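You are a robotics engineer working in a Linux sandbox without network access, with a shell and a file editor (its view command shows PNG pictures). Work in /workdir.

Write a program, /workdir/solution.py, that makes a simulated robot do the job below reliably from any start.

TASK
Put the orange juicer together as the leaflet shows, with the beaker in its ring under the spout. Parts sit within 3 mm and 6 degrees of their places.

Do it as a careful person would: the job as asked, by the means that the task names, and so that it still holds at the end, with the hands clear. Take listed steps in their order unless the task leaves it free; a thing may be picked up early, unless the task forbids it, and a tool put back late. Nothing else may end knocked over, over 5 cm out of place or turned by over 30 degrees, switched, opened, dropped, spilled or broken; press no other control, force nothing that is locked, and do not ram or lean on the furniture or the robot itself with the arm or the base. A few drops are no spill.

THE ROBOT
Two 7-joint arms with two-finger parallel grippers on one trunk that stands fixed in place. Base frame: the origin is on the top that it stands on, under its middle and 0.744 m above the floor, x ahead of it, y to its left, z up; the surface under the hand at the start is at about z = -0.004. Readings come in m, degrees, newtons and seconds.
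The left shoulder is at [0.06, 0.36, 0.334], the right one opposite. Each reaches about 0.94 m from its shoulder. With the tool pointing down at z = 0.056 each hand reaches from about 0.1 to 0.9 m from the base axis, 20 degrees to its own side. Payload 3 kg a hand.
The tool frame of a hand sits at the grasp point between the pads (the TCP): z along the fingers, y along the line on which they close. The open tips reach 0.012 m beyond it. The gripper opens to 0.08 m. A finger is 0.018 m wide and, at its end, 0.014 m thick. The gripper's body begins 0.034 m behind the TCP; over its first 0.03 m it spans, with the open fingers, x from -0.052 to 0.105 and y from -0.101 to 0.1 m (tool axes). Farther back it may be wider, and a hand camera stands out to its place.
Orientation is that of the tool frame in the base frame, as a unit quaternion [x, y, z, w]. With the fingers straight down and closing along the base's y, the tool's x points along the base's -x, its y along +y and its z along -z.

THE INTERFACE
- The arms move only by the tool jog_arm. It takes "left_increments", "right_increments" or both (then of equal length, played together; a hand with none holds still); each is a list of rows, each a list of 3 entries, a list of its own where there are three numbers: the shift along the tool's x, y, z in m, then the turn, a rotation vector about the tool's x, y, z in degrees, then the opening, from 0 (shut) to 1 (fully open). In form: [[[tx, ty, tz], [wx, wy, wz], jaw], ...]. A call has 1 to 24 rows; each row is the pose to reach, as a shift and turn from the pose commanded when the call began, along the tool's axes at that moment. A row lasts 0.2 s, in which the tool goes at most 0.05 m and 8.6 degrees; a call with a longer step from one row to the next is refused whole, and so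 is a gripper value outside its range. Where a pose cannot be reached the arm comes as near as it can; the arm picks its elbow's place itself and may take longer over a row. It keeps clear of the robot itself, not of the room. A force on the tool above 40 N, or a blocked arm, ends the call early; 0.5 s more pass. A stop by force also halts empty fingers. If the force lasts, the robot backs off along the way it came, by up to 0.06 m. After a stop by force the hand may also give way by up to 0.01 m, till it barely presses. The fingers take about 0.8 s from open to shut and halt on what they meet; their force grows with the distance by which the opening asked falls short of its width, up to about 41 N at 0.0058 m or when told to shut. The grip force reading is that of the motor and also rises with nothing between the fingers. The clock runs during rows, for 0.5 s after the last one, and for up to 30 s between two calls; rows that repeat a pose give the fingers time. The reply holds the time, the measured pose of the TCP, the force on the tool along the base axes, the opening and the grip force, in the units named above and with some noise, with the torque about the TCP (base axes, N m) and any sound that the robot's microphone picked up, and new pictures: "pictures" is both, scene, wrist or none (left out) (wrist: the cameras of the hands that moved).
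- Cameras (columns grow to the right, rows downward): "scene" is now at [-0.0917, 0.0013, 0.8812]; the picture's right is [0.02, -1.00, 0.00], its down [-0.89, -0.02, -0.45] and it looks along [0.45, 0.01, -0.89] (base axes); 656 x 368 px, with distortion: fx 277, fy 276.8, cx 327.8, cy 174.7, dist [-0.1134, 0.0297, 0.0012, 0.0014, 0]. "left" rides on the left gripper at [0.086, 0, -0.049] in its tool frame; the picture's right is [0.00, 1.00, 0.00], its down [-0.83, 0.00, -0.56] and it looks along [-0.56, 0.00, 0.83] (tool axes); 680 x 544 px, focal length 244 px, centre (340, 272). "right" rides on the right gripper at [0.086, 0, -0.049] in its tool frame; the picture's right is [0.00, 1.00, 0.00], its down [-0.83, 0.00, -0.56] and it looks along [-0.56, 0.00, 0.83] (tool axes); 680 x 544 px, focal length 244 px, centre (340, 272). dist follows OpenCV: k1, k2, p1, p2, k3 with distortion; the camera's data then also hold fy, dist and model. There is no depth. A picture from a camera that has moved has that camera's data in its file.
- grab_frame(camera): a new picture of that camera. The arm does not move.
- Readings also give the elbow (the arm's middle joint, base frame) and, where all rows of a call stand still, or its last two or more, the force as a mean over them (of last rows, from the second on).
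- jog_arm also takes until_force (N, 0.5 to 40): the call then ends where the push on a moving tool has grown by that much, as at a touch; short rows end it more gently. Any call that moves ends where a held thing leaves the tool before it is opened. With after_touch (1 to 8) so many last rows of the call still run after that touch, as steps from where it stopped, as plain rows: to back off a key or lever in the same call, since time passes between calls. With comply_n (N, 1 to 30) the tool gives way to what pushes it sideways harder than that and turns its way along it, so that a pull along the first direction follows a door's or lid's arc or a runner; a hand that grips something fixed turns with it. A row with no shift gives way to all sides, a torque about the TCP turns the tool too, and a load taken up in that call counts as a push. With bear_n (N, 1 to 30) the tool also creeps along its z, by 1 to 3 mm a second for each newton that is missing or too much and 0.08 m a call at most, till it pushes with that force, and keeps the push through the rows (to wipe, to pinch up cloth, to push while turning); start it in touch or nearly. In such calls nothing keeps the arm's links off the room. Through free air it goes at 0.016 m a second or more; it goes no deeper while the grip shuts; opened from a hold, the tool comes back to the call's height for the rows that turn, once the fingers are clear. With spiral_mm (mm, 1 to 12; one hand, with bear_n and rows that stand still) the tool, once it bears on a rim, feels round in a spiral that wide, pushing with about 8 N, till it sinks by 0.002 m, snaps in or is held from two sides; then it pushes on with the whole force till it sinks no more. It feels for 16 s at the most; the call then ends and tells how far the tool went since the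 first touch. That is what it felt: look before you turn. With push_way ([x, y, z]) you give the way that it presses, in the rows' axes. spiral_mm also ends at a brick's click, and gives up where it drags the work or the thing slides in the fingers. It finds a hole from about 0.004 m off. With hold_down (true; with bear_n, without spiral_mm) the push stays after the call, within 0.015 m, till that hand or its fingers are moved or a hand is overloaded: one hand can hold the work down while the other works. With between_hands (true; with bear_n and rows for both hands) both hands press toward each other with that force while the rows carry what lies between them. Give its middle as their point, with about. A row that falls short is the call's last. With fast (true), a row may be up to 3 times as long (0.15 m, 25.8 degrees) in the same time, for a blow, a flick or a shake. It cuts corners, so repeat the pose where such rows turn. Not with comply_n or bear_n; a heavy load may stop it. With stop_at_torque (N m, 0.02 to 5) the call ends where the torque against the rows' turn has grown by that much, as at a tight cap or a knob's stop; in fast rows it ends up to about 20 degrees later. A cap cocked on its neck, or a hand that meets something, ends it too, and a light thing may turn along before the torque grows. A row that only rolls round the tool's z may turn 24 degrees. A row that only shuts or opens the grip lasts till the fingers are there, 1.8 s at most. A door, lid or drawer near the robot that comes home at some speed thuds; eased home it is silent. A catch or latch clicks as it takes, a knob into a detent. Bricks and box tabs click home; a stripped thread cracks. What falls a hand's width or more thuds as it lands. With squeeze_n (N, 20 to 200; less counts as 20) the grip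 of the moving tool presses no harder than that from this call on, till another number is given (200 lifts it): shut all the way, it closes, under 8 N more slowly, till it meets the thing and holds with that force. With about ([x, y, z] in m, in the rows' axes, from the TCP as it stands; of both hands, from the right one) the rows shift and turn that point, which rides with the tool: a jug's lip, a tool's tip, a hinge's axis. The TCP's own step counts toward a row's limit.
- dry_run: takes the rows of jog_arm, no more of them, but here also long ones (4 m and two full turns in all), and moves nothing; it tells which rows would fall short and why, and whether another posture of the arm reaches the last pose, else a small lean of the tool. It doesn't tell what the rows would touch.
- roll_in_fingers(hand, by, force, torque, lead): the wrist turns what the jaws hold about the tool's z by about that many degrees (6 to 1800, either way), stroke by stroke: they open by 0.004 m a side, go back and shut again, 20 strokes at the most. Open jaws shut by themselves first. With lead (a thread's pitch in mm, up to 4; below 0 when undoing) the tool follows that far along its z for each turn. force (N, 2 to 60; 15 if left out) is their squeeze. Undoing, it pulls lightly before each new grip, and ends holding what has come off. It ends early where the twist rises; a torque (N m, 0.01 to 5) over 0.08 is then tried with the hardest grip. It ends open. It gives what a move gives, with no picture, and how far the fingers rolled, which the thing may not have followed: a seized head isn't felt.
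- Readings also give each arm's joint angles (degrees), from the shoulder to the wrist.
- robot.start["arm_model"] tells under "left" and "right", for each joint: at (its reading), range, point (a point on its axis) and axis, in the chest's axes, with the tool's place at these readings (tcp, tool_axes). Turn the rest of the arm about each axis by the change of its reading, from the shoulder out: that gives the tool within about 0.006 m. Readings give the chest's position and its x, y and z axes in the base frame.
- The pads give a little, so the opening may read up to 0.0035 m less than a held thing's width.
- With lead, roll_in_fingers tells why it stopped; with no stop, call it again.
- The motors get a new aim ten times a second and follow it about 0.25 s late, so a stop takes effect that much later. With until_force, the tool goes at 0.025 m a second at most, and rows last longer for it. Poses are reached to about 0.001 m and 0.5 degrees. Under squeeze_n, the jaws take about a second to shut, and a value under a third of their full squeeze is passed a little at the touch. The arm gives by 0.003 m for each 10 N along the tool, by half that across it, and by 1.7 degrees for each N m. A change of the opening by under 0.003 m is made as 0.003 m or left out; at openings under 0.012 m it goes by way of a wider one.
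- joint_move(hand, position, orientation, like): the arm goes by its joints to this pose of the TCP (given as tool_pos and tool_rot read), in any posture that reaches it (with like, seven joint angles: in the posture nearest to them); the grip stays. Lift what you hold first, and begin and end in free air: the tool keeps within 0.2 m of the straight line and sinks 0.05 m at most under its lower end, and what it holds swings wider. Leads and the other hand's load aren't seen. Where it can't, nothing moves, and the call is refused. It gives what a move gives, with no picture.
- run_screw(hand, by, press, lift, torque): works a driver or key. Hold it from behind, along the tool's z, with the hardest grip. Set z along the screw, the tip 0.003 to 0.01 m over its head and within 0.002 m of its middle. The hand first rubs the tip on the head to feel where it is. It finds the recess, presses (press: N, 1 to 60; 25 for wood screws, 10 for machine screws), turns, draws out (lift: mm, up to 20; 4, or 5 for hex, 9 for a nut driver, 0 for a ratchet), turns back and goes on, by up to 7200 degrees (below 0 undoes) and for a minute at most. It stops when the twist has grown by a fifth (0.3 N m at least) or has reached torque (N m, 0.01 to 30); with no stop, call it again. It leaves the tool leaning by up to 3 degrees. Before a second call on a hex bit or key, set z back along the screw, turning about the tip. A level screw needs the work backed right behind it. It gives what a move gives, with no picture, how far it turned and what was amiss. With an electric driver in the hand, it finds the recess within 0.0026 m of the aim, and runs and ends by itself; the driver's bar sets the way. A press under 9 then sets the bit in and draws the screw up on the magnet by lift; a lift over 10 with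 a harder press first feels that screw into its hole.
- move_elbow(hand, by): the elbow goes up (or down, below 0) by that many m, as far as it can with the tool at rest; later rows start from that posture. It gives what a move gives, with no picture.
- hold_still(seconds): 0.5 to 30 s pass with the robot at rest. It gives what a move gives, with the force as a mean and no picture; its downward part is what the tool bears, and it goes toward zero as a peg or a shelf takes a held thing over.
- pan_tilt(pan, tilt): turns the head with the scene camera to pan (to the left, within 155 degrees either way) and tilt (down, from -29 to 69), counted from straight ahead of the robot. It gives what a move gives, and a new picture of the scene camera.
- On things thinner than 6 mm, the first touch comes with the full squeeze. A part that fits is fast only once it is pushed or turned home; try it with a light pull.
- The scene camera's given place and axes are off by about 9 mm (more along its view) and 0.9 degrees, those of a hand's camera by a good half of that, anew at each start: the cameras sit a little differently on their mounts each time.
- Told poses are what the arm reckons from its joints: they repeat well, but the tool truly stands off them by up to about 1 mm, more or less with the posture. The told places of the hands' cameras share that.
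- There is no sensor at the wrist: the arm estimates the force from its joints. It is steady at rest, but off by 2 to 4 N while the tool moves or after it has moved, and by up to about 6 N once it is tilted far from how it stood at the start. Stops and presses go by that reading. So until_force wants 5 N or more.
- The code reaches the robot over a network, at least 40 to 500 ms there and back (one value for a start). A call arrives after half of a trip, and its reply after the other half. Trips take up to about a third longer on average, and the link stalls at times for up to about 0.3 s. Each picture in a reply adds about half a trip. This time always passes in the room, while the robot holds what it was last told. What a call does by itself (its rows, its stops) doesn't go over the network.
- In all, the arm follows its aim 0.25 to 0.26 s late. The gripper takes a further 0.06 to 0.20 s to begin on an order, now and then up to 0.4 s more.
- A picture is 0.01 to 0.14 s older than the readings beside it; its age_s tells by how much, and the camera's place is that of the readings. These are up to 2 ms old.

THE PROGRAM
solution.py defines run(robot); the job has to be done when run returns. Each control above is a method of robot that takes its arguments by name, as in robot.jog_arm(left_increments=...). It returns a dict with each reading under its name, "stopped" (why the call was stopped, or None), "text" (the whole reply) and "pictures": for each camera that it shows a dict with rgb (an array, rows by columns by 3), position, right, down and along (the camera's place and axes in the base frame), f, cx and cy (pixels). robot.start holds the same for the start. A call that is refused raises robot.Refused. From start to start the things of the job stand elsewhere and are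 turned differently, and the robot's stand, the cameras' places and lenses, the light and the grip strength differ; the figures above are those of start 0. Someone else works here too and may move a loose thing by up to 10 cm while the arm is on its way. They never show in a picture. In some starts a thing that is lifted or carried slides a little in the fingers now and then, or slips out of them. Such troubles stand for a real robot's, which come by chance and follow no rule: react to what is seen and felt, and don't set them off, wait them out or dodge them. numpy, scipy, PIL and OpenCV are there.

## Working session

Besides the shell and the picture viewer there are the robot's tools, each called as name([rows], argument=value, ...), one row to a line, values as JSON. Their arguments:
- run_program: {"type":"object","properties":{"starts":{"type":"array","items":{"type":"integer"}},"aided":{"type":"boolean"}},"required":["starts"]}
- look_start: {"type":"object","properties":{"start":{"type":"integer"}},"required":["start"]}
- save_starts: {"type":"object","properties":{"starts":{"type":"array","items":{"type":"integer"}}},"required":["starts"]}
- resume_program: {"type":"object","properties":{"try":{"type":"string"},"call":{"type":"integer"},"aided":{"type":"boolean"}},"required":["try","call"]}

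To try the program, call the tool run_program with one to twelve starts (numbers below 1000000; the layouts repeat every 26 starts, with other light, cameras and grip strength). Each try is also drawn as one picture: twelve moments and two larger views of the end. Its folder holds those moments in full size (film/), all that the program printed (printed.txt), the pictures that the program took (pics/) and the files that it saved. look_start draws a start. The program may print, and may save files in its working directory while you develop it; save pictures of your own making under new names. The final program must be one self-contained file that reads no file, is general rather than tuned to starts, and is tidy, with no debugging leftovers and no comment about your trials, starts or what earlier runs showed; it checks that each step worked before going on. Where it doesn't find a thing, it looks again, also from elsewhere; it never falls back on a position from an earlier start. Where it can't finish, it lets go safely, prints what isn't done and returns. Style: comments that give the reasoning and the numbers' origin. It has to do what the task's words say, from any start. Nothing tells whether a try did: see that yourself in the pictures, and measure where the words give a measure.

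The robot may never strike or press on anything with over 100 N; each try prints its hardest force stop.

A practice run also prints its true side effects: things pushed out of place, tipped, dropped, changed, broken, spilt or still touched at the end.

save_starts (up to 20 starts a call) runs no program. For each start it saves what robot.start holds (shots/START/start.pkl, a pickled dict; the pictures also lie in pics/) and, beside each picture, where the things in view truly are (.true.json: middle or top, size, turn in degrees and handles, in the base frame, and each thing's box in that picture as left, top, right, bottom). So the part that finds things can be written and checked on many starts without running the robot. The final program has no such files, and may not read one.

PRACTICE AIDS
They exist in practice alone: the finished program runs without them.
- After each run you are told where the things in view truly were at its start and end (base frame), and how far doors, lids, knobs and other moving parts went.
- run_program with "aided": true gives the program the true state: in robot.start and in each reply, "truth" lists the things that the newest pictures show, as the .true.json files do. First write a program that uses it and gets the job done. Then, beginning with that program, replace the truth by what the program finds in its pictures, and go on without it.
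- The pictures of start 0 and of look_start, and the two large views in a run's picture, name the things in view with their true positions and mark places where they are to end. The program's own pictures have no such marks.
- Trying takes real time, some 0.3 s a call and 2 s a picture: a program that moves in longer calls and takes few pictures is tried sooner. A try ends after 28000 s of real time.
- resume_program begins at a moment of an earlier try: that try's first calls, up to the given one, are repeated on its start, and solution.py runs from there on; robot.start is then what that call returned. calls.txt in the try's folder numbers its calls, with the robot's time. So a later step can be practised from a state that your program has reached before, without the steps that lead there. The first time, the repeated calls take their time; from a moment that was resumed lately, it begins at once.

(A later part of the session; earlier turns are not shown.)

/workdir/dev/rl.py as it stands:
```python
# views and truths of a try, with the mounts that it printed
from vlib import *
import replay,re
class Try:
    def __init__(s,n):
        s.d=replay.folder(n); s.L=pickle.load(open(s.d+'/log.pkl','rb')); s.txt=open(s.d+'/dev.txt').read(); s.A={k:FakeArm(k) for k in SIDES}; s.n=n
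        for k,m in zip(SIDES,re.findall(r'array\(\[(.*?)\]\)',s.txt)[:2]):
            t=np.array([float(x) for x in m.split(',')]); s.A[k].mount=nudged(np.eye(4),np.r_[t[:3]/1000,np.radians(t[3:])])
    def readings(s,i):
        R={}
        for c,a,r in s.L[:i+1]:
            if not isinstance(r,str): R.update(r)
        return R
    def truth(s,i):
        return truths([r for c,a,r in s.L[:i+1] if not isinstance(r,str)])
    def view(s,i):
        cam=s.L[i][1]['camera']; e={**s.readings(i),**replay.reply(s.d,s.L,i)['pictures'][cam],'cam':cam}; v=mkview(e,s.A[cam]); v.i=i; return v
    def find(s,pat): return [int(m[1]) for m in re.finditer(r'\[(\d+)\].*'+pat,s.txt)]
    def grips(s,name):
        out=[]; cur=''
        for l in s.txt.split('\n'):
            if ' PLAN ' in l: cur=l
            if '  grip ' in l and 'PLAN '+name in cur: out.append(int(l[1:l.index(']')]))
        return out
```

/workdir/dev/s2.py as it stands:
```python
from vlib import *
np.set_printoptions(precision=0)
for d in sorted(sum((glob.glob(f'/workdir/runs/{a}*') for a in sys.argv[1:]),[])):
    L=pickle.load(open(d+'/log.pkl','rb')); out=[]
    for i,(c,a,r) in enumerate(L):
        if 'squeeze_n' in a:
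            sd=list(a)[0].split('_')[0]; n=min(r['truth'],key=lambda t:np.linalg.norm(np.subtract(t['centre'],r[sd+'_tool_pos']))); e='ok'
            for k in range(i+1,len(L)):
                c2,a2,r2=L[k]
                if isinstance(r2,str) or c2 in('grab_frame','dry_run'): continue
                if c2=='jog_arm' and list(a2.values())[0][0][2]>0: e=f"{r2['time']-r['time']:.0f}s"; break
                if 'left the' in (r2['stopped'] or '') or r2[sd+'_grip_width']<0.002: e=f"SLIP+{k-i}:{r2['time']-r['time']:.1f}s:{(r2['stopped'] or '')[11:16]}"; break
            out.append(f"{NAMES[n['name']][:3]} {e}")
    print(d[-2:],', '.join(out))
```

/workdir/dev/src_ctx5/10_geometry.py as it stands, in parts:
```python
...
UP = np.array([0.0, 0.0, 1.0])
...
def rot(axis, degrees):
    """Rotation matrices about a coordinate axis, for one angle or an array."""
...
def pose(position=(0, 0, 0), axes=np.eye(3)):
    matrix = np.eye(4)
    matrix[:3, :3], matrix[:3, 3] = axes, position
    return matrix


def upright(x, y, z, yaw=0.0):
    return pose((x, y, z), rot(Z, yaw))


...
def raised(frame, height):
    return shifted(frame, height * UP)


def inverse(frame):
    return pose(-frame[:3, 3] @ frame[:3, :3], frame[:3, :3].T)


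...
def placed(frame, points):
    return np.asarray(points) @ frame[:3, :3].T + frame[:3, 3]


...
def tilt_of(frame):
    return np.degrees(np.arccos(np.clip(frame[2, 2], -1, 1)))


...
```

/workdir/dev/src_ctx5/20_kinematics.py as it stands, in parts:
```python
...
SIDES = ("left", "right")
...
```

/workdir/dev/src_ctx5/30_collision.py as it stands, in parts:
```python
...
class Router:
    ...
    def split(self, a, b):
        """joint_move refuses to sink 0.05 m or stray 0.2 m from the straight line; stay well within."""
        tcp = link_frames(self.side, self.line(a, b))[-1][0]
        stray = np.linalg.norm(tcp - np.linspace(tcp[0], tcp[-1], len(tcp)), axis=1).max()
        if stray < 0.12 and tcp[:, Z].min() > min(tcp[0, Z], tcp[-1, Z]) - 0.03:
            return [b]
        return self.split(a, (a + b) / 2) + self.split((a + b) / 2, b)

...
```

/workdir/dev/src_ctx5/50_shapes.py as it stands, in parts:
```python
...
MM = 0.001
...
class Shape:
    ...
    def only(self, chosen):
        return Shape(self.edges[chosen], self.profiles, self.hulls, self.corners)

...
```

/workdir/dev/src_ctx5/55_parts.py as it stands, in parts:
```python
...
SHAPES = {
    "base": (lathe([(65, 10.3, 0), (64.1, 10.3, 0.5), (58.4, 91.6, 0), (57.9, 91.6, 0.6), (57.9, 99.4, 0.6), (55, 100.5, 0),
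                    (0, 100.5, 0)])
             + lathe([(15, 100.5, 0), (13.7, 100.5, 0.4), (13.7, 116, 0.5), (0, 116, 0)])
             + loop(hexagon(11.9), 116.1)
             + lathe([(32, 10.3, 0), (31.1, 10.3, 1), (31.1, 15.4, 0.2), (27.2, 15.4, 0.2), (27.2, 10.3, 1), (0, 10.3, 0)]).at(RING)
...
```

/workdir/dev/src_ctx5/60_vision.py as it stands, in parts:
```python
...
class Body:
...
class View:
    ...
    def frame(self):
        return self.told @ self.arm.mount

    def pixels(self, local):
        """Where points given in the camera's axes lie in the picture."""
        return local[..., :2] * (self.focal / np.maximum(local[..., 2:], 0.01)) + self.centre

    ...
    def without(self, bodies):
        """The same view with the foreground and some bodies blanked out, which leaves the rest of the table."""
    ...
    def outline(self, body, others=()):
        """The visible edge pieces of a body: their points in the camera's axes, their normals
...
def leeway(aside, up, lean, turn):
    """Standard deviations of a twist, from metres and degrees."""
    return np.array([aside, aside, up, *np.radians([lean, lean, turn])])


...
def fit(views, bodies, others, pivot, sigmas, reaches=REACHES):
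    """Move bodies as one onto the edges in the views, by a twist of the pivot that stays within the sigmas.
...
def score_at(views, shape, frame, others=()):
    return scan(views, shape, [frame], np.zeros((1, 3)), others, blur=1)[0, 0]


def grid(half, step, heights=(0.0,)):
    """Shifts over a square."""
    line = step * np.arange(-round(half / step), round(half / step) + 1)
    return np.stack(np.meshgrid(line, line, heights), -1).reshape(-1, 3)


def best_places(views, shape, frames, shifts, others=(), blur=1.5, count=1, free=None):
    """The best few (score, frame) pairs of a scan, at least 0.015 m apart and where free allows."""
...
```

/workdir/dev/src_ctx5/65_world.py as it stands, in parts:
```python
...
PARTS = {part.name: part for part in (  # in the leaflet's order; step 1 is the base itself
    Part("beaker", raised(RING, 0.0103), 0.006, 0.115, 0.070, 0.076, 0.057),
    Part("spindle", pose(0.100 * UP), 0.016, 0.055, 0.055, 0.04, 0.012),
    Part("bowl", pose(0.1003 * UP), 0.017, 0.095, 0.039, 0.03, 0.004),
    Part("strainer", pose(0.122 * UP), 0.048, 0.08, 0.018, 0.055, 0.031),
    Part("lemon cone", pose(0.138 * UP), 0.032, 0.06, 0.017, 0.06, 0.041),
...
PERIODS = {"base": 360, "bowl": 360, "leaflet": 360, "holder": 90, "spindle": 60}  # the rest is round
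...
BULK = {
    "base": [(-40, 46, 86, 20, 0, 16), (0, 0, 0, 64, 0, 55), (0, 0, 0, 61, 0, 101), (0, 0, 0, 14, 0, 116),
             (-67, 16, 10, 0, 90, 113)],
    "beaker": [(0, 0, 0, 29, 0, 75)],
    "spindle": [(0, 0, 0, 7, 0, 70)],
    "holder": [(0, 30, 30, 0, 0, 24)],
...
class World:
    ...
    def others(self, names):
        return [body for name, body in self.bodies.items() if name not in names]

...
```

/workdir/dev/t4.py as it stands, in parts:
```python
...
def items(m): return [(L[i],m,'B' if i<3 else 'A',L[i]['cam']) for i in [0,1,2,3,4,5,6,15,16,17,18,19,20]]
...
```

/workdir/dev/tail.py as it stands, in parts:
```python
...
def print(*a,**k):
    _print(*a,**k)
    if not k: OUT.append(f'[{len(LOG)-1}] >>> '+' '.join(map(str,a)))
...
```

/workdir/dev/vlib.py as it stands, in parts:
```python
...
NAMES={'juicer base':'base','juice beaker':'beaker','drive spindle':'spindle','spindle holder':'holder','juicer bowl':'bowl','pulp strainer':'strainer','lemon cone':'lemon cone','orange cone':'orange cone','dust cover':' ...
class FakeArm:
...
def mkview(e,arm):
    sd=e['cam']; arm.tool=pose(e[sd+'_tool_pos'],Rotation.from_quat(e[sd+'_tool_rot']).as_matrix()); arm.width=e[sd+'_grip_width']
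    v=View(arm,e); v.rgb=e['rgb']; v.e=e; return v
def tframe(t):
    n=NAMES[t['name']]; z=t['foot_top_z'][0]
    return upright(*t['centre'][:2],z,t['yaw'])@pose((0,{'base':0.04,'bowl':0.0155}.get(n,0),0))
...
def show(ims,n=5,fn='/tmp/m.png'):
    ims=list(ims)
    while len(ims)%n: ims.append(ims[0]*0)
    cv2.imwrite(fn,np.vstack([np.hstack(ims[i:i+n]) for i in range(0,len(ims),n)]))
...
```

run_program(starts=[80,81,82,83,84,85,87,88], aided=true)

```text
start 80: the program ran to its end; ended at 365 s after 225 calls; force stops 0; side effects: none; picture: runs/026_start80/film.png
truly, at the start (base frame, m): juicer base middle [0.328, 0.091, 0.049], turned -84.0 degrees; juice beaker middle [0.138, 0.058, 0.028], turned 127.0 degrees; drive spindle middle [0.282, 0.223, 0.031], turned -101.0 degrees; juicer bowl middle [0.265, 0.419, 0.013], turned 119.0 degrees; pulp strainer middle [0.208, -0.184, -0.001], turned -90.0 degrees; lemon cone middle [0.412, 0.238, 0.012], turned -6.0 degrees; orange cone middle [0.265, -0.056, 0.018], turned -44.0 degrees; dust cover middle [0.502, -0.131, 0.035], turned -120.0 degrees; leaflet middle [0.598, 0.38, 0.124], turned -87.0 degrees; spindle holder middle [0.282, 0.223, 0.003], turned -101.0 degrees
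truly, at the end (base frame, m): juicer base middle [0.328, 0.091, 0.049], turned -84.0 degrees; juice beaker middle [0.278, -0.003, 0.018], turned 114.0 degrees; drive spindle middle [0.29, 0.113, 0.036], turned -84.0 degrees; juicer bowl middle [0.349, 0.249, 0.03], turned -87.0 degrees; pulp strainer middle [0.336, -0.07, -0.001], turned -42.0 degrees; lemon cone middle [0.451, 0.246, 0.012], turned -14.0 degrees; orange cone middle [0.243, -0.095, 0.018], turned -25.0 degrees; dust cover middle [0.502, -0.131, 0.035], turned -120.0 degrees; spindle holder middle [0.282, 0.223, 0.003], turned -101.0 degrees
Traceback (most recent call last):
  File "solution.py", line 1760, in run
    try: _run(robot)
         ~~~~^^^^^^^
  File "solution.py", line 1771, in _run
    plan=job.plan(part); arm=plan.arm; arm.other.park()
  File "solution.py", line 1732, in g
    b=before(*a,**k) if before else None; r=f(*a,**k); after and after(r,b,*a,**k); return r
                                            ~^^^^^^^^
  File "solution.py", line 1619, in plan
    to_fit = arm.cost_to_fit(part, grip)
  File "solution.py", line 1431, in cost_to_fit
    seat = self.world.seat(part)
  File "solution.py", line 1070, in seat
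    seat[:2, 3] = self.frame("bowl")[:2, 3]
                  ~~~~~~~~~~^^^^^^^^
  File "solution.py", line 1064, in frame
    return self.bodies[name].frame
           ~~~~~~~~~~~^^^^^^
KeyError: 'bowl'

start 81: the program ran to its end; ended at 329 s after 209 calls; force stops 0; side effects: none; picture: runs/026_start81/film.png
truly, at the start (base frame, m): juicer base middle [0.346, 0.163, 0.056], turned -109.0 degrees; juice beaker middle [0.52, -0.123, 0.036], turned -132.0 degrees; drive spindle middle [0.157, 0.244, 0.038], turned -67.0 degrees; juicer bowl middle [0.326, 0.526, 0.021], turned -18.0 degrees; pulp strainer middle [0.184, -0.228, 0.006], turned -109.0 degrees; lemon cone middle [0.289, 0.318, 0.02], turned -82.0 degrees; orange cone middle [0.538, 0.024, 0.025], turned 29.0 degrees; dust cover middle [0.376, -0.074, 0.042], turned -176.0 degrees; leaflet middle [0.602, 0.411, 0.131], turned -90.0 degrees
truly, at the end (base frame, m): juicer base middle [0.346, 0.163, 0.056], turned -109.0 degrees; juice beaker middle [0.685, -0.48, 0.025], turned -14.0 degrees; drive spindle middle [0.157, 0.244, 0.038], turned -67.0 degrees; juicer bowl middle [0.406, 0.293, 0.021], turned -100.0 degrees; pulp strainer middle [0.304, 0.025, 0.012], turned -105.0 degrees; lemon cone middle [0.289, 0.318, 0.02], turned -82.0 degrees; orange cone middle [0.396, 0.174, 0.133], turned 47.0 degrees; dust cover middle [0.377, -0.076, 0.042], turned -176.0 degrees; leaflet middle [0.602, 0.411, 0.131], turned -90.0 degrees; spindle holder middle [0.157, 0.244, 0.01], turned -67.0 degrees
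Traceback (most recent call last):
  File "solution.py", line 1760, in run
    try: _run(robot)
         ~~~~^^^^^^^
  File "solution.py", line 1771, in _run
    plan=job.plan(part); arm=plan.arm; arm.other.park()
  File "solution.py", line 1732, in g
    b=before(*a,**k) if before else None; r=f(*a,**k); after and after(r,b,*a,**k); return r
                                            ~^^^^^^^^
  File "solution.py", line 1619, in plan
    to_fit = arm.cost_to_fit(part, grip)
  File "solution.py", line 1431, in cost_to_fit
    seat = self.world.seat(part)
  File "solution.py", line 1070, in seat
    seat[:2, 3] = self.frame("bowl")[:2, 3]
                  ~~~~~~~~~~^^^^^^^^
  File "solution.py", line 1064, in frame
    return self.bodies[name].frame
           ~~~~~~~~~~~^^^^^^
KeyError: 'bowl'

start 82: the program ran to its end; ended at 613 s after 327 calls; force stops 0; side effects: none; picture: runs/026_start82/film.png
truly, at the start (base frame, m): juicer base middle [0.399, 0.016, 0.056], turned 13.0 degrees; juice beaker middle [0.19, -0.175, 0.036], turned 64.0 degrees; drive spindle middle [0.176, 0.112, 0.038], turned -109.0 degrees; juicer bowl middle [0.345, 0.317, 0.021], turned -129.0 degrees; pulp strainer middle [0.284, -0.349, 0.006], turned -90.0 degrees; lemon cone middle [0.089, 0.208, 0.02], turned -39.0 degrees; orange cone middle [0.561, -0.053, 0.025], turned -12.0 degrees; dust cover middle [0.541, -0.348, 0.042], turned -92.0 degrees; leaflet middle [0.571, 0.286, 0.131], turned -85.0 degrees
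truly, at the end (base frame, m): juicer base middle [0.399, 0.016, 0.056], turned 13.0 degrees; juice beaker middle [0.416, -0.052, 0.046], turned -105.0 degrees; drive spindle middle [0.39, 0.055, 0.133], turned -107.0 degrees; juicer bowl middle [0.394, 0.041, 0.121], turned 14.0 degrees; pulp strainer middle [0.283, -0.349, 0.006], turned -89.0 degrees; lemon cone middle [0.413, 0.035, 0.139], turned -101.0 degrees; orange cone middle [0.365, -0.111, 0.021], turned -102.0 degrees; dust cover middle [0.398, 0.059, 0.185], turned -36.0 degrees; leaflet middle [0.571, 0.286, 0.131], turned -85.0 degrees; spindle holder middle [0.176, 0.112, 0.01], turned -109.0 degrees

start 83: the program ran to its end; ended at 506 s after 269 calls; force stops 0; side effects: none; picture: runs/026_start83/film.png
truly, at the start (base frame, m): juicer base middle [0.426, 0.055, 0.052], turned 175.0 degrees; juice beaker middle [0.231, -0.002, 0.032], turned 100.0 degrees; drive spindle middle [0.301, 0.106, 0.034], turned -60.0 degrees; juicer bowl middle [0.36, 0.36, 0.017], turned -124.0 degrees; pulp strainer middle [0.223, -0.135, 0.002], turned 167.0 degrees; lemon cone middle [0.192, 0.177, 0.016], turned 30.0 degrees; orange cone middle [0.211, -0.282, 0.021], turned 53.0 degrees; dust cover middle [0.531, -0.192, 0.038], turned -12.0 degrees; leaflet middle [0.623, 0.285, 0.127], turned -92.0 degrees
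truly, at the end (base frame, m): juicer base middle [0.426, 0.055, 0.052], turned 175.0 degrees; juice beaker middle [0.232, -0.003, 0.032], turned 91.0 degrees; drive spindle middle [0.339, 0.045, 0.029], turned -65.0 degrees; juicer bowl middle [0.549, -0.012, 0.017], turned -161.0 degrees; pulp strainer middle [0.436, 0.025, 0.118], turned -164.0 degrees; lemon cone middle [0.401, 0.007, 0.142], turned 40.0 degrees; orange cone middle [0.432, -0.172, 0.021], turned 114.0 degrees; dust cover middle [0.533, -0.194, 0.038], turned -10.0 degrees; spindle holder middle [0.301, 0.106, 0.006], turned -60.0 degrees
Traceback (most recent call last):
  File "solution.py", line 1760, in run
    try: _run(robot)
         ~~~~^^^^^^^
  File "solution.py", line 1771, in _run
    plan=job.plan(part); arm=plan.arm; arm.other.park()
  File "solution.py", line 1732, in g
    b=before(*a,**k) if before else None; r=f(*a,**k); after and after(r,b,*a,**k); return r
                                            ~^^^^^^^^
  File "solution.py", line 1619, in plan
    to_fit = arm.cost_to_fit(part, grip)
  File "solution.py", line 1431, in cost_to_fit
    seat = self.world.seat(part)
  File "solution.py", line 1070, in seat
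    seat[:2, 3] = self.frame("bowl")[:2, 3]
                  ~~~~~~~~~~^^^^^^^^
  File "solution.py", line 1064, in frame
    return self.bodies[name].frame
           ~~~~~~~~~~~^^^^^^
KeyError: 'bowl'

start 84: the program ran to its end; ended at 469 s after 256 calls; force stops 0; side effects: none; picture: runs/026_start84/film.png
truly, at the start (base frame, m): juicer base middle [0.33, 0.075, 0.056], turned 55.0 degrees; juice beaker middle [0.535, 0.071, 0.035], turned 76.0 degrees; drive spindle middle [0.348, 0.298, 0.038], turned -105.0 degrees; juicer bowl middle [0.27, 0.454, 0.02], turned -107.0 degrees; pulp strainer middle [0.173, -0.178, 0.006], turned -42.0 degrees; lemon cone middle [0.217, 0.287, 0.019], turned 66.0 degrees; orange cone middle [0.405, -0.127, 0.025], turned 106.0 degrees; dust cover middle [0.549, -0.264, 0.042], turned 123.0 degrees; leaflet middle [0.566, 0.417, 0.13], turned -84.0 degrees; spindle holder middle [0.348, 0.298, 0.01], turned -105.0 degrees
truly, at the end (base frame, m): juicer base middle [0.33, 0.075, 0.056], turned 55.0 degrees; juice beaker middle [0.385, 0.035, 0.045], turned -93.0 degrees; drive spindle middle [0.384, 0.094, 0.014], turned -144.0 degrees; juicer bowl middle [0.27, 0.462, 0.02], turned -107.0 degrees; pulp strainer middle [0.404, 0.209, 0.006], turned 129.0 degrees; lemon cone middle [0.206, 0.297, 0.019], turned 51.0 degrees; orange cone middle [0.307, 0.227, 0.025], turned 142.0 degrees; dust cover middle [0.549, -0.264, 0.042], turned 123.0 degrees; spindle holder middle [0.348, 0.298, 0.01], turned -105.0 degrees; leaflet middle [0.566, 0.417, 0.13], turned -84.0 degrees
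Traceback (most recent call last):
  File "solution.py", line 1760, in run
    try: _run(robot)
         ~~~~^^^^^^^
  File "solution.py", line 1771, in _run
    plan=job.plan(part); arm=plan.arm; arm.other.park()
  File "solution.py", line 1732, in g
    b=before(*a,**k) if before else None; r=f(*a,**k); after and after(r,b,*a,**k); return r
                                            ~^^^^^^^^
  File "solution.py", line 1619, in plan
    to_fit = arm.cost_to_fit(part, grip)
  File "solution.py", line 1431, in cost_to_fit
    seat = self.world.seat(part)
  File "solution.py", line 1070, in seat
    seat[:2, 3] = self.frame("bowl")[:2, 3]
                  ~~~~~~~~~~^^^^^^^^
  File "solution.py", line 1064, in frame
    return self.bodies[name].frame
           ~~~~~~~~~~~^^^^^^
KeyError: 'bowl'

start 85: the program ran to its end; ended at 466 s after 294 calls; force stops 0; side effects: none; picture: runs/026_start85/film.png
truly, at the start (base frame, m): juicer base middle [0.339, 0.055, 0.049], turned -124.0 degrees; juice beaker middle [0.424, 0.234, 0.029], turned 167.0 degrees; drive spindle middle [0.16, 0.192, 0.031], turned -106.0 degrees; juicer bowl middle [0.234, 0.473, 0.014], turned -115.0 degrees; pulp strainer middle [0.297, -0.3, -0.001], turned 36.0 degrees; lemon cone middle [0.124, 0.081, 0.013], turned 82.0 degrees; orange cone middle [0.162, -0.015, 0.018], turned 73.0 degrees; dust cover middle [0.575, -0.166, 0.035], turned -180.0 degrees; leaflet middle [0.58, 0.35, 0.124], turned -89.0 degrees
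truly, at the end (base frame, m): juicer base middle [0.339, 0.055, 0.049], turned -124.0 degrees; juice beaker middle [0.282, 0.094, 0.039], turned -75.0 degrees; drive spindle middle [0.373, 0.032, 0.126], turned 117.0 degrees; juicer bowl middle [0.361, 0.041, 0.114], turned -124.0 degrees; pulp strainer middle [0.373, 0.032, 0.121], turned 89.0 degrees; lemon cone middle [0.379, 0.066, 0.146], turned 63.0 degrees; orange cone middle [0.316, 0.296, 0.018], turned 107.0 degrees; dust cover middle [0.511, -0.275, 0.033], turned -18.0 degrees; leaflet middle [0.58, 0.35, 0.124], turned -89.0 degrees

start 87: the program ran to its end; ended at 462 s after 260 calls; force stops 0; side effects: oj small cone on the floor; picture: runs/026_start87/film.png
truly, at the start (base frame, m): juicer base middle [0.203, 0.174, 0.05], turned -91.0 degrees; juice beaker middle [0.438, 0.105, 0.03], turned -18.0 degrees; drive spindle middle [0.222, 0.337, 0.032], turned -95.0 degrees; juicer bowl middle [0.341, 0.395, 0.015], turned 3.0 degrees; pulp strainer middle [0.152, -0.2, 0.0], turned 4.0 degrees; orange cone middle [0.473, 0.013, 0.019], turned 50.0 degrees; dust cover middle [0.418, -0.236, 0.036], turned -87.0 degrees; leaflet middle [0.563, 0.448, 0.125], turned -87.0 degrees; spindle holder middle [0.222, 0.337, 0.004], turned -95.0 degrees
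truly, at the end (base frame, m): juicer base middle [0.203, 0.174, 0.05], turned -91.0 degrees; juice beaker middle [0.045, 0.225, 0.02], turned 54.0 degrees; drive spindle middle [0.15, 0.126, 0.008], turned 150.0 degrees; juicer bowl middle [0.343, 0.384, 0.015], turned -6.0 degrees; pulp strainer middle [0.162, 0.271, 0.006], turned -115.0 degrees; lemon cone middle [0.038, -0.54, -0.73], turned -37.0 degrees; orange cone middle [0.24, 0.173, 0.119], turned 80.0 degrees; dust cover middle [0.418, -0.236, 0.036], turned -87.0 degrees; spindle holder middle [0.223, 0.351, 0.004], turned -104.0 degrees
Traceback (most recent call last):
  File "solution.py", line 1760, in run
    try: _run(robot)
         ~~~~^^^^^^^
  File "solution.py", line 1771, in _run
    plan=job.plan(part); arm=plan.arm; arm.other.park()
  File "solution.py", line 1732, in g
    b=before(*a,**k) if before else None; r=f(*a,**k); after and after(r,b,*a,**k); return r
                                            ~^^^^^^^^
  File "solution.py", line 1619, in plan
    to_fit = arm.cost_to_fit(part, grip)
  File "solution.py", line 1431, in cost_to_fit
    seat = self.world.seat(part)
  File "solution.py", line 1070, in seat
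    seat[:2, 3] = self.frame("bowl")[:2, 3]
                  ~~~~~~~~~~^^^^^^^^
  File "solution.py", line 1064, in frame
    return self.bodies[name].frame
           ~~~~~~~~~~~^^^^^^
KeyError: 'bowl'

start 88: the program ran to its end; ended at 439 s after 277 calls; force stops 0; side effects: none; picture: runs/026_start88/film.png
truly, at the start (base frame, m): juicer base middle [0.353, 0.009, 0.058], turned -78.0 degrees; juice beaker middle [0.167, -0.134, 0.037], turned 173.0 degrees; drive spindle middle [0.167, 0.097, 0.04], turned -70.0 degrees; juicer bowl middle [0.288, 0.318, 0.022], turned -63.0 degrees; pulp strainer middle [0.264, -0.362, 0.008], turned 113.0 degrees; lemon cone middle [0.023, 0.169, 0.021], turned 24.0 degrees; orange cone middle [0.489, -0.129, 0.027], turned -3.0 degrees; dust cover middle [0.505, -0.33, 0.044], turned -26.0 degrees; leaflet middle [0.571, 0.223, 0.132], turned -83.0 degrees
truly, at the end (base frame, m): juicer base middle [0.352, 0.009, 0.058], turned -78.0 degrees; juice beaker middle [0.471, -0.056, 0.027], turned -87.0 degrees; drive spindle middle [0.295, 0.108, 0.006], turned -144.0 degrees; juicer bowl middle [0.246, 0.061, 0.033], turned -87.0 degrees; pulp strainer middle [0.333, 0.184, 0.008], turned 161.0 degrees; lemon cone middle [0.321, -0.18, 0.017], turned -11.0 degrees; orange cone middle [0.393, -0.012, 0.135], turned 19.0 degrees; dust cover middle [0.505, -0.33, 0.044], turned -26.0 degrees; leaflet middle [0.571, 0.223, 0.132], turned -83.0 degrees; spindle holder middle [0.129, 0.115, 0.012], turned -66.0 degrees
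Traceback (most recent call last):
  File "solution.py", line 1760, in run
    try: _run(robot)
         ~~~~^^^^^^^
  File "solution.py", line 1771, in _run
    plan=job.plan(part); arm=plan.arm; arm.other.park()
  File "solution.py", line 1732, in g
    b=before(*a,**k) if before else None; r=f(*a,**k); after and after(r,b,*a,**k); return r
                                            ~^^^^^^^^
  File "solution.py", line 1619, in plan
    to_fit = arm.cost_to_fit(part, grip)
  File "solution.py", line 1431, in cost_to_fit
    seat = self.world.seat(part)
  File "solution.py", line 1070, in seat
    seat[:2, 3] = self.frame("bowl")[:2, 3]
                  ~~~~~~~~~~^^^^^^^^
  File "solution.py", line 1064, in frame
    return self.bodies[name].frame
           ~~~~~~~~~~~^^^^^^
KeyError: 'bowl'
```

```bash
cd /workdir/dev && export OMP_NUM_THREADS=1; cat p2.py | head -30; grep -h "DROP\|TROUBLE\|>>> T" ../runs/026_*/dev.txt | cut -c1-120 | grep -v Traceback | paste - - ; python3 s2.py 026; python3 events.py 026 | grep SLIP | cut -c1-160
```

```text
import glob,pickle,time,sys
exec(''.join(open(f).read() for f in sorted(glob.glob('src/*.py'))))
from vlib import NAMES,tframe
T=pickle.load(open('truths.pkl','rb')); WALL={**pickle.load(open('walls0.pkl','rb')),**pickle.load(open('walls1.pkl','rb'))}
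def world(L):
    W=World(); F={NAMES[n]:tframe(t) for n,t in T[L].items() if n in NAMES}; W.table=F['base'][2,3]; F['holder']=raised(F['spindle'],-0.005)
    if 'lemon cone' not in F: F['lemon cone']=upright(0.189,0.482,W.table) if L==9 else None
    for n,f in sorted(F.items(),key=lambda x:x[0]):
        if f is not None: W.put(n,f)
    W.wall=WALL.get(L,upright(F['leaflet'][0,3]+0.11,0,0)); return W
if __name__=='__main__':
  for L in range(int(sys.argv[1]),26,2):
    W=world(L); out=[]
    for n,part in PARTS.items():
        if n not in W.bodies: out.append(n+'?'); continue
        res=[]; seat=W.seat(PARTS[n]); pk={}; pt={}
        for s in SIDES:
            body=TRUNK+arm_prisms([x for x in SIDES if x!=s][0],PARK)+W.room(); hand=hand_balls(part.opening)
            for pitch in PITCHES[:1 if n=='bowl' else 9]:
                for g in grips(part,pitch):
                    p=find_approaches(s,ways_to_pick(part,W.frame(n),g),body+W.things([n]),hand,PARK)
                    q=find_approaches(s,ways_to_seat(part,seat,g),body+W.things([n]+W.installed[1:]),hand,PARK)
                    fl=lambda a:'*' if abs(a.joints[4])>70 else ''
                    if p: pk[s[0]+str(pitch)+fl(p[0])]=1
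                    if q: pt[s[0]+str(pitch)+fl(q[0])]=1
                    if p and q: res.append((round(p[0].cost+q[0].cost+abs(pitch)/10,1),f'{s[0]}{pitch}{fl(p[0])}/{fl(q[0])}'))
        res.sort(); res=list({k:c for c,k in res[::-1]}.items()); res.sort(key=lambda x:x[1])
        if not res or res[0][1]>4.5 or '*' in res[0][0]: out.append(f"\n   {n} {W.frame(n)[:2,3].round(2)} "+(' '.join(f'{k}:{c}' for k,c in res[:5]) if res else f'NONE pick {list(pk)} put {list(pt)}'))
        W.put(n,seat); W.installed.append(n)
    if out: print(L,*out,flush=True)
[70] DROP beaker 0 [0.339, 0.128, 0.128] 0	[101] DROP spindle 0 [0.29, 0.113, 0.036] 0
[134] DROP bowl 0 [0.349, 0.249, 0.03] 14	[172] DROP strainer 0 [0.344, -0.065, -0.001] 0
[225] DROP orange cone 0 [0.243, -0.095, 0.018] 0	[68] DROP beaker 0 [0.685, -0.48, 0.025] 88
[76] TROUBLE the right hand did not arrive: out of reach	[123] DROP bowl 0 [0.384, 0.182, 0.132] 19
[155] DROP strainer 0 [0.304, 0.025, 0.012] 5	[170] TROUBLE the right hand did not arrive: stopped in row 4 (right hand): the force on the tool changed by as much as 
[209] DROP orange cone 0 [0.396, 0.174, 0.133] 20	[222] DROP strainer 3 [0.283, -0.349, 0.006] 0
[261] DROP lemon cone 3 [0.411, 0.032, 0.136] 50	[295] DROP orange cone 3 [0.365, -0.111, 0.021] 125
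[327] DROP cover 3 [0.398, 0.059, 0.185] 18	[72] DROP beaker 0 [0.232, -0.003, 0.032] 0
[109] DROP spindle 0 [0.339, 0.045, 0.029] 0	[149] DROP bowl 0 [0.52, 0.013, 0.061] 65
[190] DROP strainer 0 [0.435, 0.03, 0.121] 10	[230] DROP lemon cone 0 [0.401, 0.007, 0.142] 15
[269] DROP orange cone 0 [0.432, -0.172, 0.021] 0	[110] DROP spindle 1 [0.384, 0.094, 0.014] 90
[153] DROP bowl 1 [0.27, 0.462, 0.02] 0	[186] DROP strainer 1 [0.404, 0.209, 0.006] 0
[224] DROP lemon cone 1 [0.206, 0.297, 0.019] 0	[256] DROP orange cone 1 [0.307, 0.227, 0.025] 0
[219] DROP lemon cone 4 [0.379, 0.065, 0.147] 21	[258] DROP orange cone 4 [0.316, 0.296, 0.018] 0
[294] DROP cover 4 [0.511, -0.275, 0.033] 142	[71] DROP beaker 0 [0.127, 0.201, 0.045] 0
[104] DROP spindle 0 [0.15, 0.126, 0.008] 90	[138] DROP bowl 0 [0.343, 0.384, 0.015] 0
[187] DROP strainer 0 [0.162, 0.271, 0.006] 6	[223] DROP lemon cone 0 [0.246, 0.171, 0.13] 0
[260] DROP orange cone 0 [0.24, 0.173, 0.119] 0	[73] DROP beaker 0 [0.473, -0.059, 0.027] 88
[113] DROP spindle 0 [0.272, 0.051, 0.035] 0	[151] DROP bowl 0 [0.29, 0.009, 0.115] 30
[204] DROP strainer 0 [0.333, 0.184, 0.008] 0	[245] DROP lemon cone 0 [0.321, -0.18, 0.017] 113
[277] DROP orange cone 0 [0.393, -0.012, 0.135] 20	
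80 bea 8s, spi 6s, bow 11s, str 8s, ora SLIP+1:1.5s:row 4
81 bea 7s, bow 9s, str 8s, ora 6s
82 bea 31s, spi 24s, bow 29s, str SLIP+1:1.7s:row 4, lem 9s, ora SLIP+4:6.3s:ght h, cov 12s
83 bea SLIP+1:1.6s:row 4, spi 8s, bow 12s, str 9s, lem 10s, ora 10s
84 bea 26s, spi 7s, bow SLIP+1:1.5s:row 4, str 11s, lem SLIP+1:1.5s:row 5, ora 10s
85 bea 27s, spi 20s, bow 22s, str 21s, lem 8s, ora 8s, cov 8s
87 bea 8s, spi 9s, bow SLIP+4:4.7s:ght h, str 16s, lem 9s, ora 9s
88 bea 7s, spi 9s, bow 9s, str 9s, lem 11s, ora 7s
80 209 SLIP jog orange cone 2s F43 w4 at [248. -94.  80.] -> [243. -95.  18.]0 [243. -95.  18.]0
82 162 SLIP jog strainer 2s F29 w0 at [ 284. -349.   74.] -> [ 283. -349.    6.]0 [ 283. -349.    6.]0
82 279 SLIP joi orange cone 6s F29 w14 at [500. -87. 135.] -> [ 355. -196.   35.]72 [ 365. -111.   21.]125
83 56 SLIP jog beaker 2s F30 w9 at [230.  -1. 100.] -> [232.  -3.  32.]0 [232.  -3.  32.]0
84 131 SLIP jog bowl 2s F38 w0 at [270. 453.  88.] -> [270. 462.  20.]0 [270. 462.  20.]0
84 205 SLIP jog lemon cone 2s F38 w30 at [217. 287.  89.] -> [206. 297.  19.]0 [206. 297.  19.]0
87 122 SLIP joi bowl 5s F34 w0 at [349. 383. 133.] -> [343. 384.  15.]0 [343. 384.  15.]0
```

```bash
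cd /workdir/dev && export OMP_NUM_THREADS=1; mkdir -p cases && cat > mkcases.py <<'E'
from rl import *
import json
WALL={**pickle.load(open('walls0.pkl','rb')),**pickle.load(open('walls1.pkl','rb'))}
def make(run,name,idx):
    T=Try(run); n=int(run.split('start')[1]); tr={}; 
    for i,(c,a,r) in enumerate(T.L[:idx[-1]+1]):
        if isinstance(r,str): continue
        for t in r.get('truth',[]):
            if t['name'] in NAMES: tr[NAMES[t['name']]]=t
        for s in SIDES:
            if r.get(s+'_grasp_force',0)>15 and i<idx[0]: drop=r[s+'_tool_pos']
    V=[T.view(i) for i in idx]
    es=[{k:v for k,v in x.e.items() if k not in('truth','text','pictures','rgb')}|{'png':cv2.imencode('.png',x.rgb)[1]} for x in V]
    pickle.dump(dict(name=name,drop=drop,es=es,mount=V[0].arm.mount,truth=tr,wall=WALL.get(n%26)),open(f'cases/{n}_{idx[0]:03d}_{name[:3]}.pkl','wb'))
if __name__=='__main__':
  for d in sorted(glob.glob('/workdir/runs/026*')):
    run=d.split('/')[-1]; T=Try(run)
    for m in re.finditer(r'\[(\d+)\] DROP (\D+) \d',T.txt):
        e=int(m[1]); s=max(i for i in range(e) if T.L[i][0]=='jog_arm' and 'until_force' not in T.L[i][1])
        make(run,m[2],[i for i in range(s,e+1) if T.L[i][0]=='grab_frame'])
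  for n,c,nm in ((65,54,'beaker'),(66,326,'orange cone'),(68,270,'orange cone'),(70,286,'orange cone'),(72,60,'beaker'),(66,112,'spindle'),(67,469,'cover')):
    run=f'025_start{n}'; T=Try(run); make(run,nm,[i for i in range(c,min(c+20,len(T.L))) if T.L[i][0]=='grab_frame'][:4])
E
python3 mkcases.py; ls cases | wc -l; du -sh cases
cat > cl.py <<'E'
import glob,pickle,time,sys
from vlib import *
exec(compile(''.join(open(f).read() for f in sorted(glob.glob('/workdir/dev/src/[78]*.py'))),'src2','exec'))
CASES=sorted(glob.glob('/workdir/dev/cases/*.pkl'))
def load(fn,found={}):
    c=pickle.load(open(fn,'rb')); arm=FakeArm(c['es'][0]['cam']); arm.mount=c['mount']
    V=[mkview({**e,'rgb':cv2.imdecode(e['png'],1)},arm) for e in c['es']]
    W=World(); T=c['truth']; W.table=T['base']['foot_top_z'][0]
    for n,t in T.items():
        if n==c['name'] or t['centre'][2]<-0.1: continue
        if t['tilt']<2: W.bodies[n]=Body(SHAPES[n],tframe(t))
        elif n in found: W.bodies[n]=Body(SHAPES[n],found[n])
    if 'holder' in W.bodies: W.bodies['holder'].frame[2,3]=W.table
    W.installed=[n for n,p in PARTS.items() if n in W.bodies and np.linalg.norm((W.frame('base')@p.seat-W.frame(n))[:3,3])<0.004]
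    W.wall=c['wall'] if c['wall'] is not None else upright(W.frame('leaflet')[0,3]+0.11,0,0)
    return c,W,V
E
cat > f3.py <<'E'
from cl import *
ims=[]
for fn in CASES:
    c,W,V=load(fn); t=c['truth'][c['name']]
    if t['tilt']<2 and t['foot_top_z'][0]<W.table+0.003: continue
    best=max(V,key=lambda v:-np.linalg.norm(v.pixels(placed(inverse(v.frame),t['centre']))-(340,220))); v=best
    L=placed(inverse(v.frame),t['centre']); u=v.pixels(L); s=250/(0.19*244/L[2]); M=np.array([[s,0,125-s*u[0]],[0,s,125-s*u[1]]])
    im=((cv2.warpAffine(v.rgb[...,::-1].copy(),M,(250,250),flags=cv2.INTER_CUBIC)/255.)**0.7*255).astype(np.uint8)
    cv2.putText(im,f"{fn[19:-4]} {t['tilt']} n{len(V)}",(3,15),0,0.5,(0,255,255),1); ims.append(im)
show(ims,7)
E
python3 f3.py
```

```text
46
85M	cases
```

View /tmp/m.png

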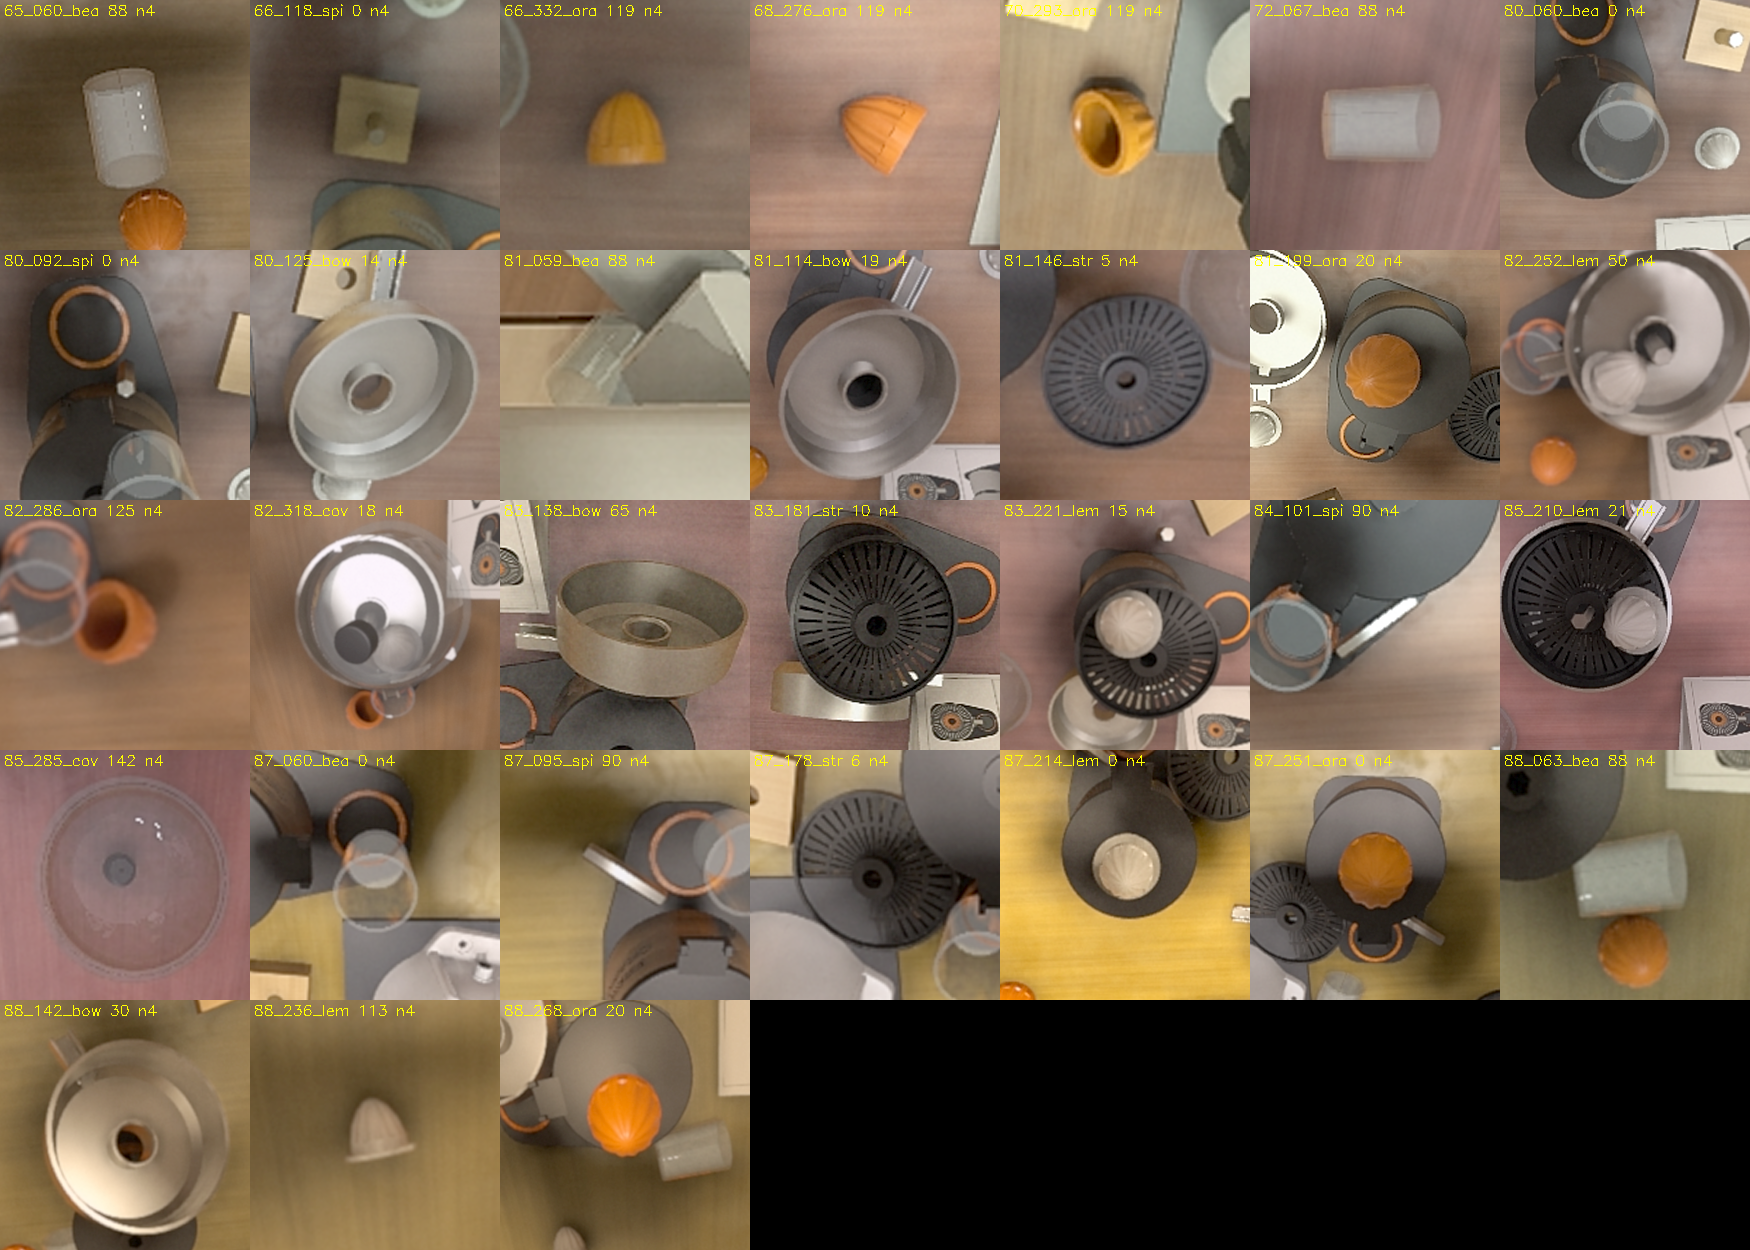

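```bash
cd /workdir/dev && export OMP_NUM_THREADS=1; cat > f4.py <<'E'
from cl import *
LYING={"beaker": (88,180), "spindle": (90,), "lemon cone": (113,), "orange cone": (119,), "cover": (142,), "bowl":(180,), "strainer":(180,)}
def middle(name): return MM*max(r[-1] for r in BULK[name])/2*UP
def centred(name,place,axes): return pose(place-axes@middle(name),axes)
def resting(name,x,y,z,axes):
    f=centred(name,np.array([x,y,0]),axes)
    return raised(f,z-placed(f,SHAPES[name].edges['point'])[:,Z].min())
def unexplained(view,bodies):
    v=copy(view); v.open=view.open.copy()
    for b in bodies:
        local,normals,_=view.outline(b,bodies)
        px=view.pixels(local); t=normals@[[0,1],[-1,0]]*(0.004*view.focal/local[:,2:])
        cv2.polylines(v.open,np.stack([px-t,px+t],1).round().astype(np.int32),False,0,3)
    return v
def cube(h,s): return grid(h,s,s*np.arange(-round(h/s),round(h/s)+1))
def settle(W,name,views,frame):
    shape=SHAPES[name]; others=W.others([name]); r=shape.edges['round']; body=shape.only(r) if r.any() else shape
    for swing,reach,blur in ((12,0.009,2.5),(7,0.0045,2),(4,0.003,1.5)):
        frames=[centred(name,placed(frame,middle(name)),frame[:3,:3]@rot(X,a)@rot(Y,b)) for a in(-swing,0,swing) for b in(-swing,0,swing)]
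        frame=best_places(views,body,frames,cube(reach,reach/3),others,blur)[0][1]
    if name in PERIODS:
        frame=best_places(views,shape.only(~r),[frame@upright(0,0,0,y) for y in range(0,PERIODS[name],4)],grid(0,1),others)[0][1]
    b=Body(shape,frame); fit(views,[b],others,pose(placed(frame,middle(name))),leeway(.002,.002,3,3))
    return score_at(views,shape,b.frame,others),b.frame
def hunt(W,name,views,near):
    shape=SHAPES[name]; others=W.others([name]); r=shape.edges['round']; body=shape.only(r) if r.any() else shape
    bare=[v.without(others) for v in views]; fresh=[unexplained(v,others) for v in views]
    coarse=[v.without([W.bodies['leaflet']]) for v in fresh]
    t0=time.process_time()
    tiles=grid(0.3,0.1)[:,:2]+near[:2]; 
    axes=[np.eye(3)]+[rot(Z,y)@rot(Y,t) for t in LYING[name] for y in range(0,360 if t<180 else 1,15)]
    if name=='spindle': axes=[np.eye(3)]+[rot(Z,y)@rot(Y,90) for y in range(0,180,7)]
    A=best_places(bare,body,[resting(name,x,y,W.table,a) for x,y in tiles for a in axes],grid(.048,.004),blur=2,count=4)
    t1=time.process_time()
    axes=[rot(Z,y)@rot(Y,t) for t in range(0,141,20) for y in np.linspace(0,360,1+int(18*np.sin(np.radians(t))),endpoint=False)]
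    B=best_places(coarse,body,[centred(name,p+(near[0],near[1],W.table),a) for p in grid(.09,.09,(0.05,0.14)) for a in axes],cube(.042,.006),blur=3,count=6)
    t2=time.process_time()
    R=[(k,s0,*settle(W,name,fresh,f)) for k,Q in(('A',A),('B',B)) for s0,f in Q]
    return R,(t1-t0,t2-t1,time.process_time()-t2)
if __name__=='__main__':
  found={}; last=None; out={}
  for fn in CASES:
    tag=fn[19:-4]
    if int(tag[:2])%2!=int(sys.argv[1]): continue
    if tag[:2]!=last: found={}; last=tag[:2]
    c,W,V=load(fn,found); n=c['name']; t=c['truth'][n]
    R,ts=hunt(W,n,V,np.array(c['drop']))
    e=lambda f:np.linalg.norm(placed(f,middle(n)+(0,-0.0155*(n=='bowl'),0))-t['centre'])*1000
    ok=lambda f:e(f)<8 and min(abs(tilt_of(f)-t['tilt']),abs(180-tilt_of(f)-t['tilt'])+999*(n!='spindle'))<12
    good=[r for r in R if ok(r[3])]; bad=[r for r in R if not ok(r[3])]
    g=max(good,key=lambda r:r[2],default=None); b=max(bad,key=lambda r:r[2],default=None)
    if g: found[n]=g[3]; out[tag]=g[3]
    print(tag,t['tilt'],'good',''.join(r[0] for r in good),g and f'{g[1]:.2f} {g[2]:.2f} e{e(g[3]):.1f} t{tilt_of(g[3]):.0f}','| bad',b and f'{b[0]} {b[1]:.2f} {b[2]:.2f} e{e(b[3]):.0f} t{tilt_of(b[3]):.0f}',np.round(ts),flush=True)
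  pickle.dump(out,open(f'found{sys.argv[1]}.pkl','wb'))
E
(timeout 570 python3 f4.py 0 > /tmp/a0 2>&1 &  timeout 570 python3 f4.py 1 > /tmp/a1 2>&1; wait); cat /tmp/a0 /tmp/a1
```

```text
66_118_spi 0 good  None | bad A 0.68 0.64 e291 t87 [ 7. 50.  4.]
66_332_ora 119 good ABBB 0.97 0.89 e1.4 t118 | bad B 1.02 0.78 e16 t69 [ 8. 52.  3.]
68_276_ora 119 good ABB 0.88 0.85 e0.9 t118 | bad B 0.91 0.78 e1 t105 [ 8. 44.  3.]
70_293_ora 119 good A 0.94 0.82 e1.3 t122 | bad A 0.77 0.77 e18 t92 [ 7. 44.  2.]
72_067_bea 88 good BBBB 0.49 0.50 e1.2 t87 | bad A 0.68 0.60 e170 t103 [ 6. 44.  4.]
80_060_bea 0 good BBBBBB 0.51 0.78 e0.9 t0 | bad A 0.63 0.60 e274 t101 [ 8. 50.  4.]
80_092_spi 0 good  None | bad A 0.67 0.65 e364 t82 [ 8. 50.  4.]
80_125_bow 14 good ABB 1.00 0.82 e0.6 t13 | bad B 1.06 0.69 e10 t138 [ 1. 59.  8.]
80_163_str 0 good ABB 0.57 0.67 e1.9 t1 | bad A 0.78 0.76 e8 t174 [ 1. 55.  4.]
65_060_bea 88 good BBB 0.40 0.53 e0.9 t87 | bad A 0.72 0.54 e352 t82 [ 8. 50.  4.]
67_475_cov 0 good ABBBB 0.77 0.60 e0.6 t0 | bad B 0.54 0.44 e59 t146 [ 9. 56.  5.]
81_059_bea 88 good  None | bad A 0.66 0.42 e722 t4 [ 7. 44.  4.]
81_114_bow 19 good B 0.99 0.83 e0.3 t19 | bad B 0.97 0.73 e6 t164 [ 1. 50.  7.]
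81_146_str 5 good AB 0.73 0.73 e2.7 t6 | bad A 0.94 0.82 e9 t174 [ 1. 46.  4.]
81_199_ora 20 good BB 0.98 0.85 e1.6 t17 | bad B 0.89 0.81 e38 t161 [ 7. 50.  3.]
83_063_bea 0 good ABBBBBB 0.49 0.62 e0.7 t0 | bad A 0.56 0.56 e370 t80 [ 8. 51.  4.]
83_100_spi 0 good  None | bad A 0.76 0.72 e235 t105 [ 8. 52.  4.]
83_138_bow 65 good  None | bad B 0.75 0.69 e179 t98 [ 1. 57.  8.]
```

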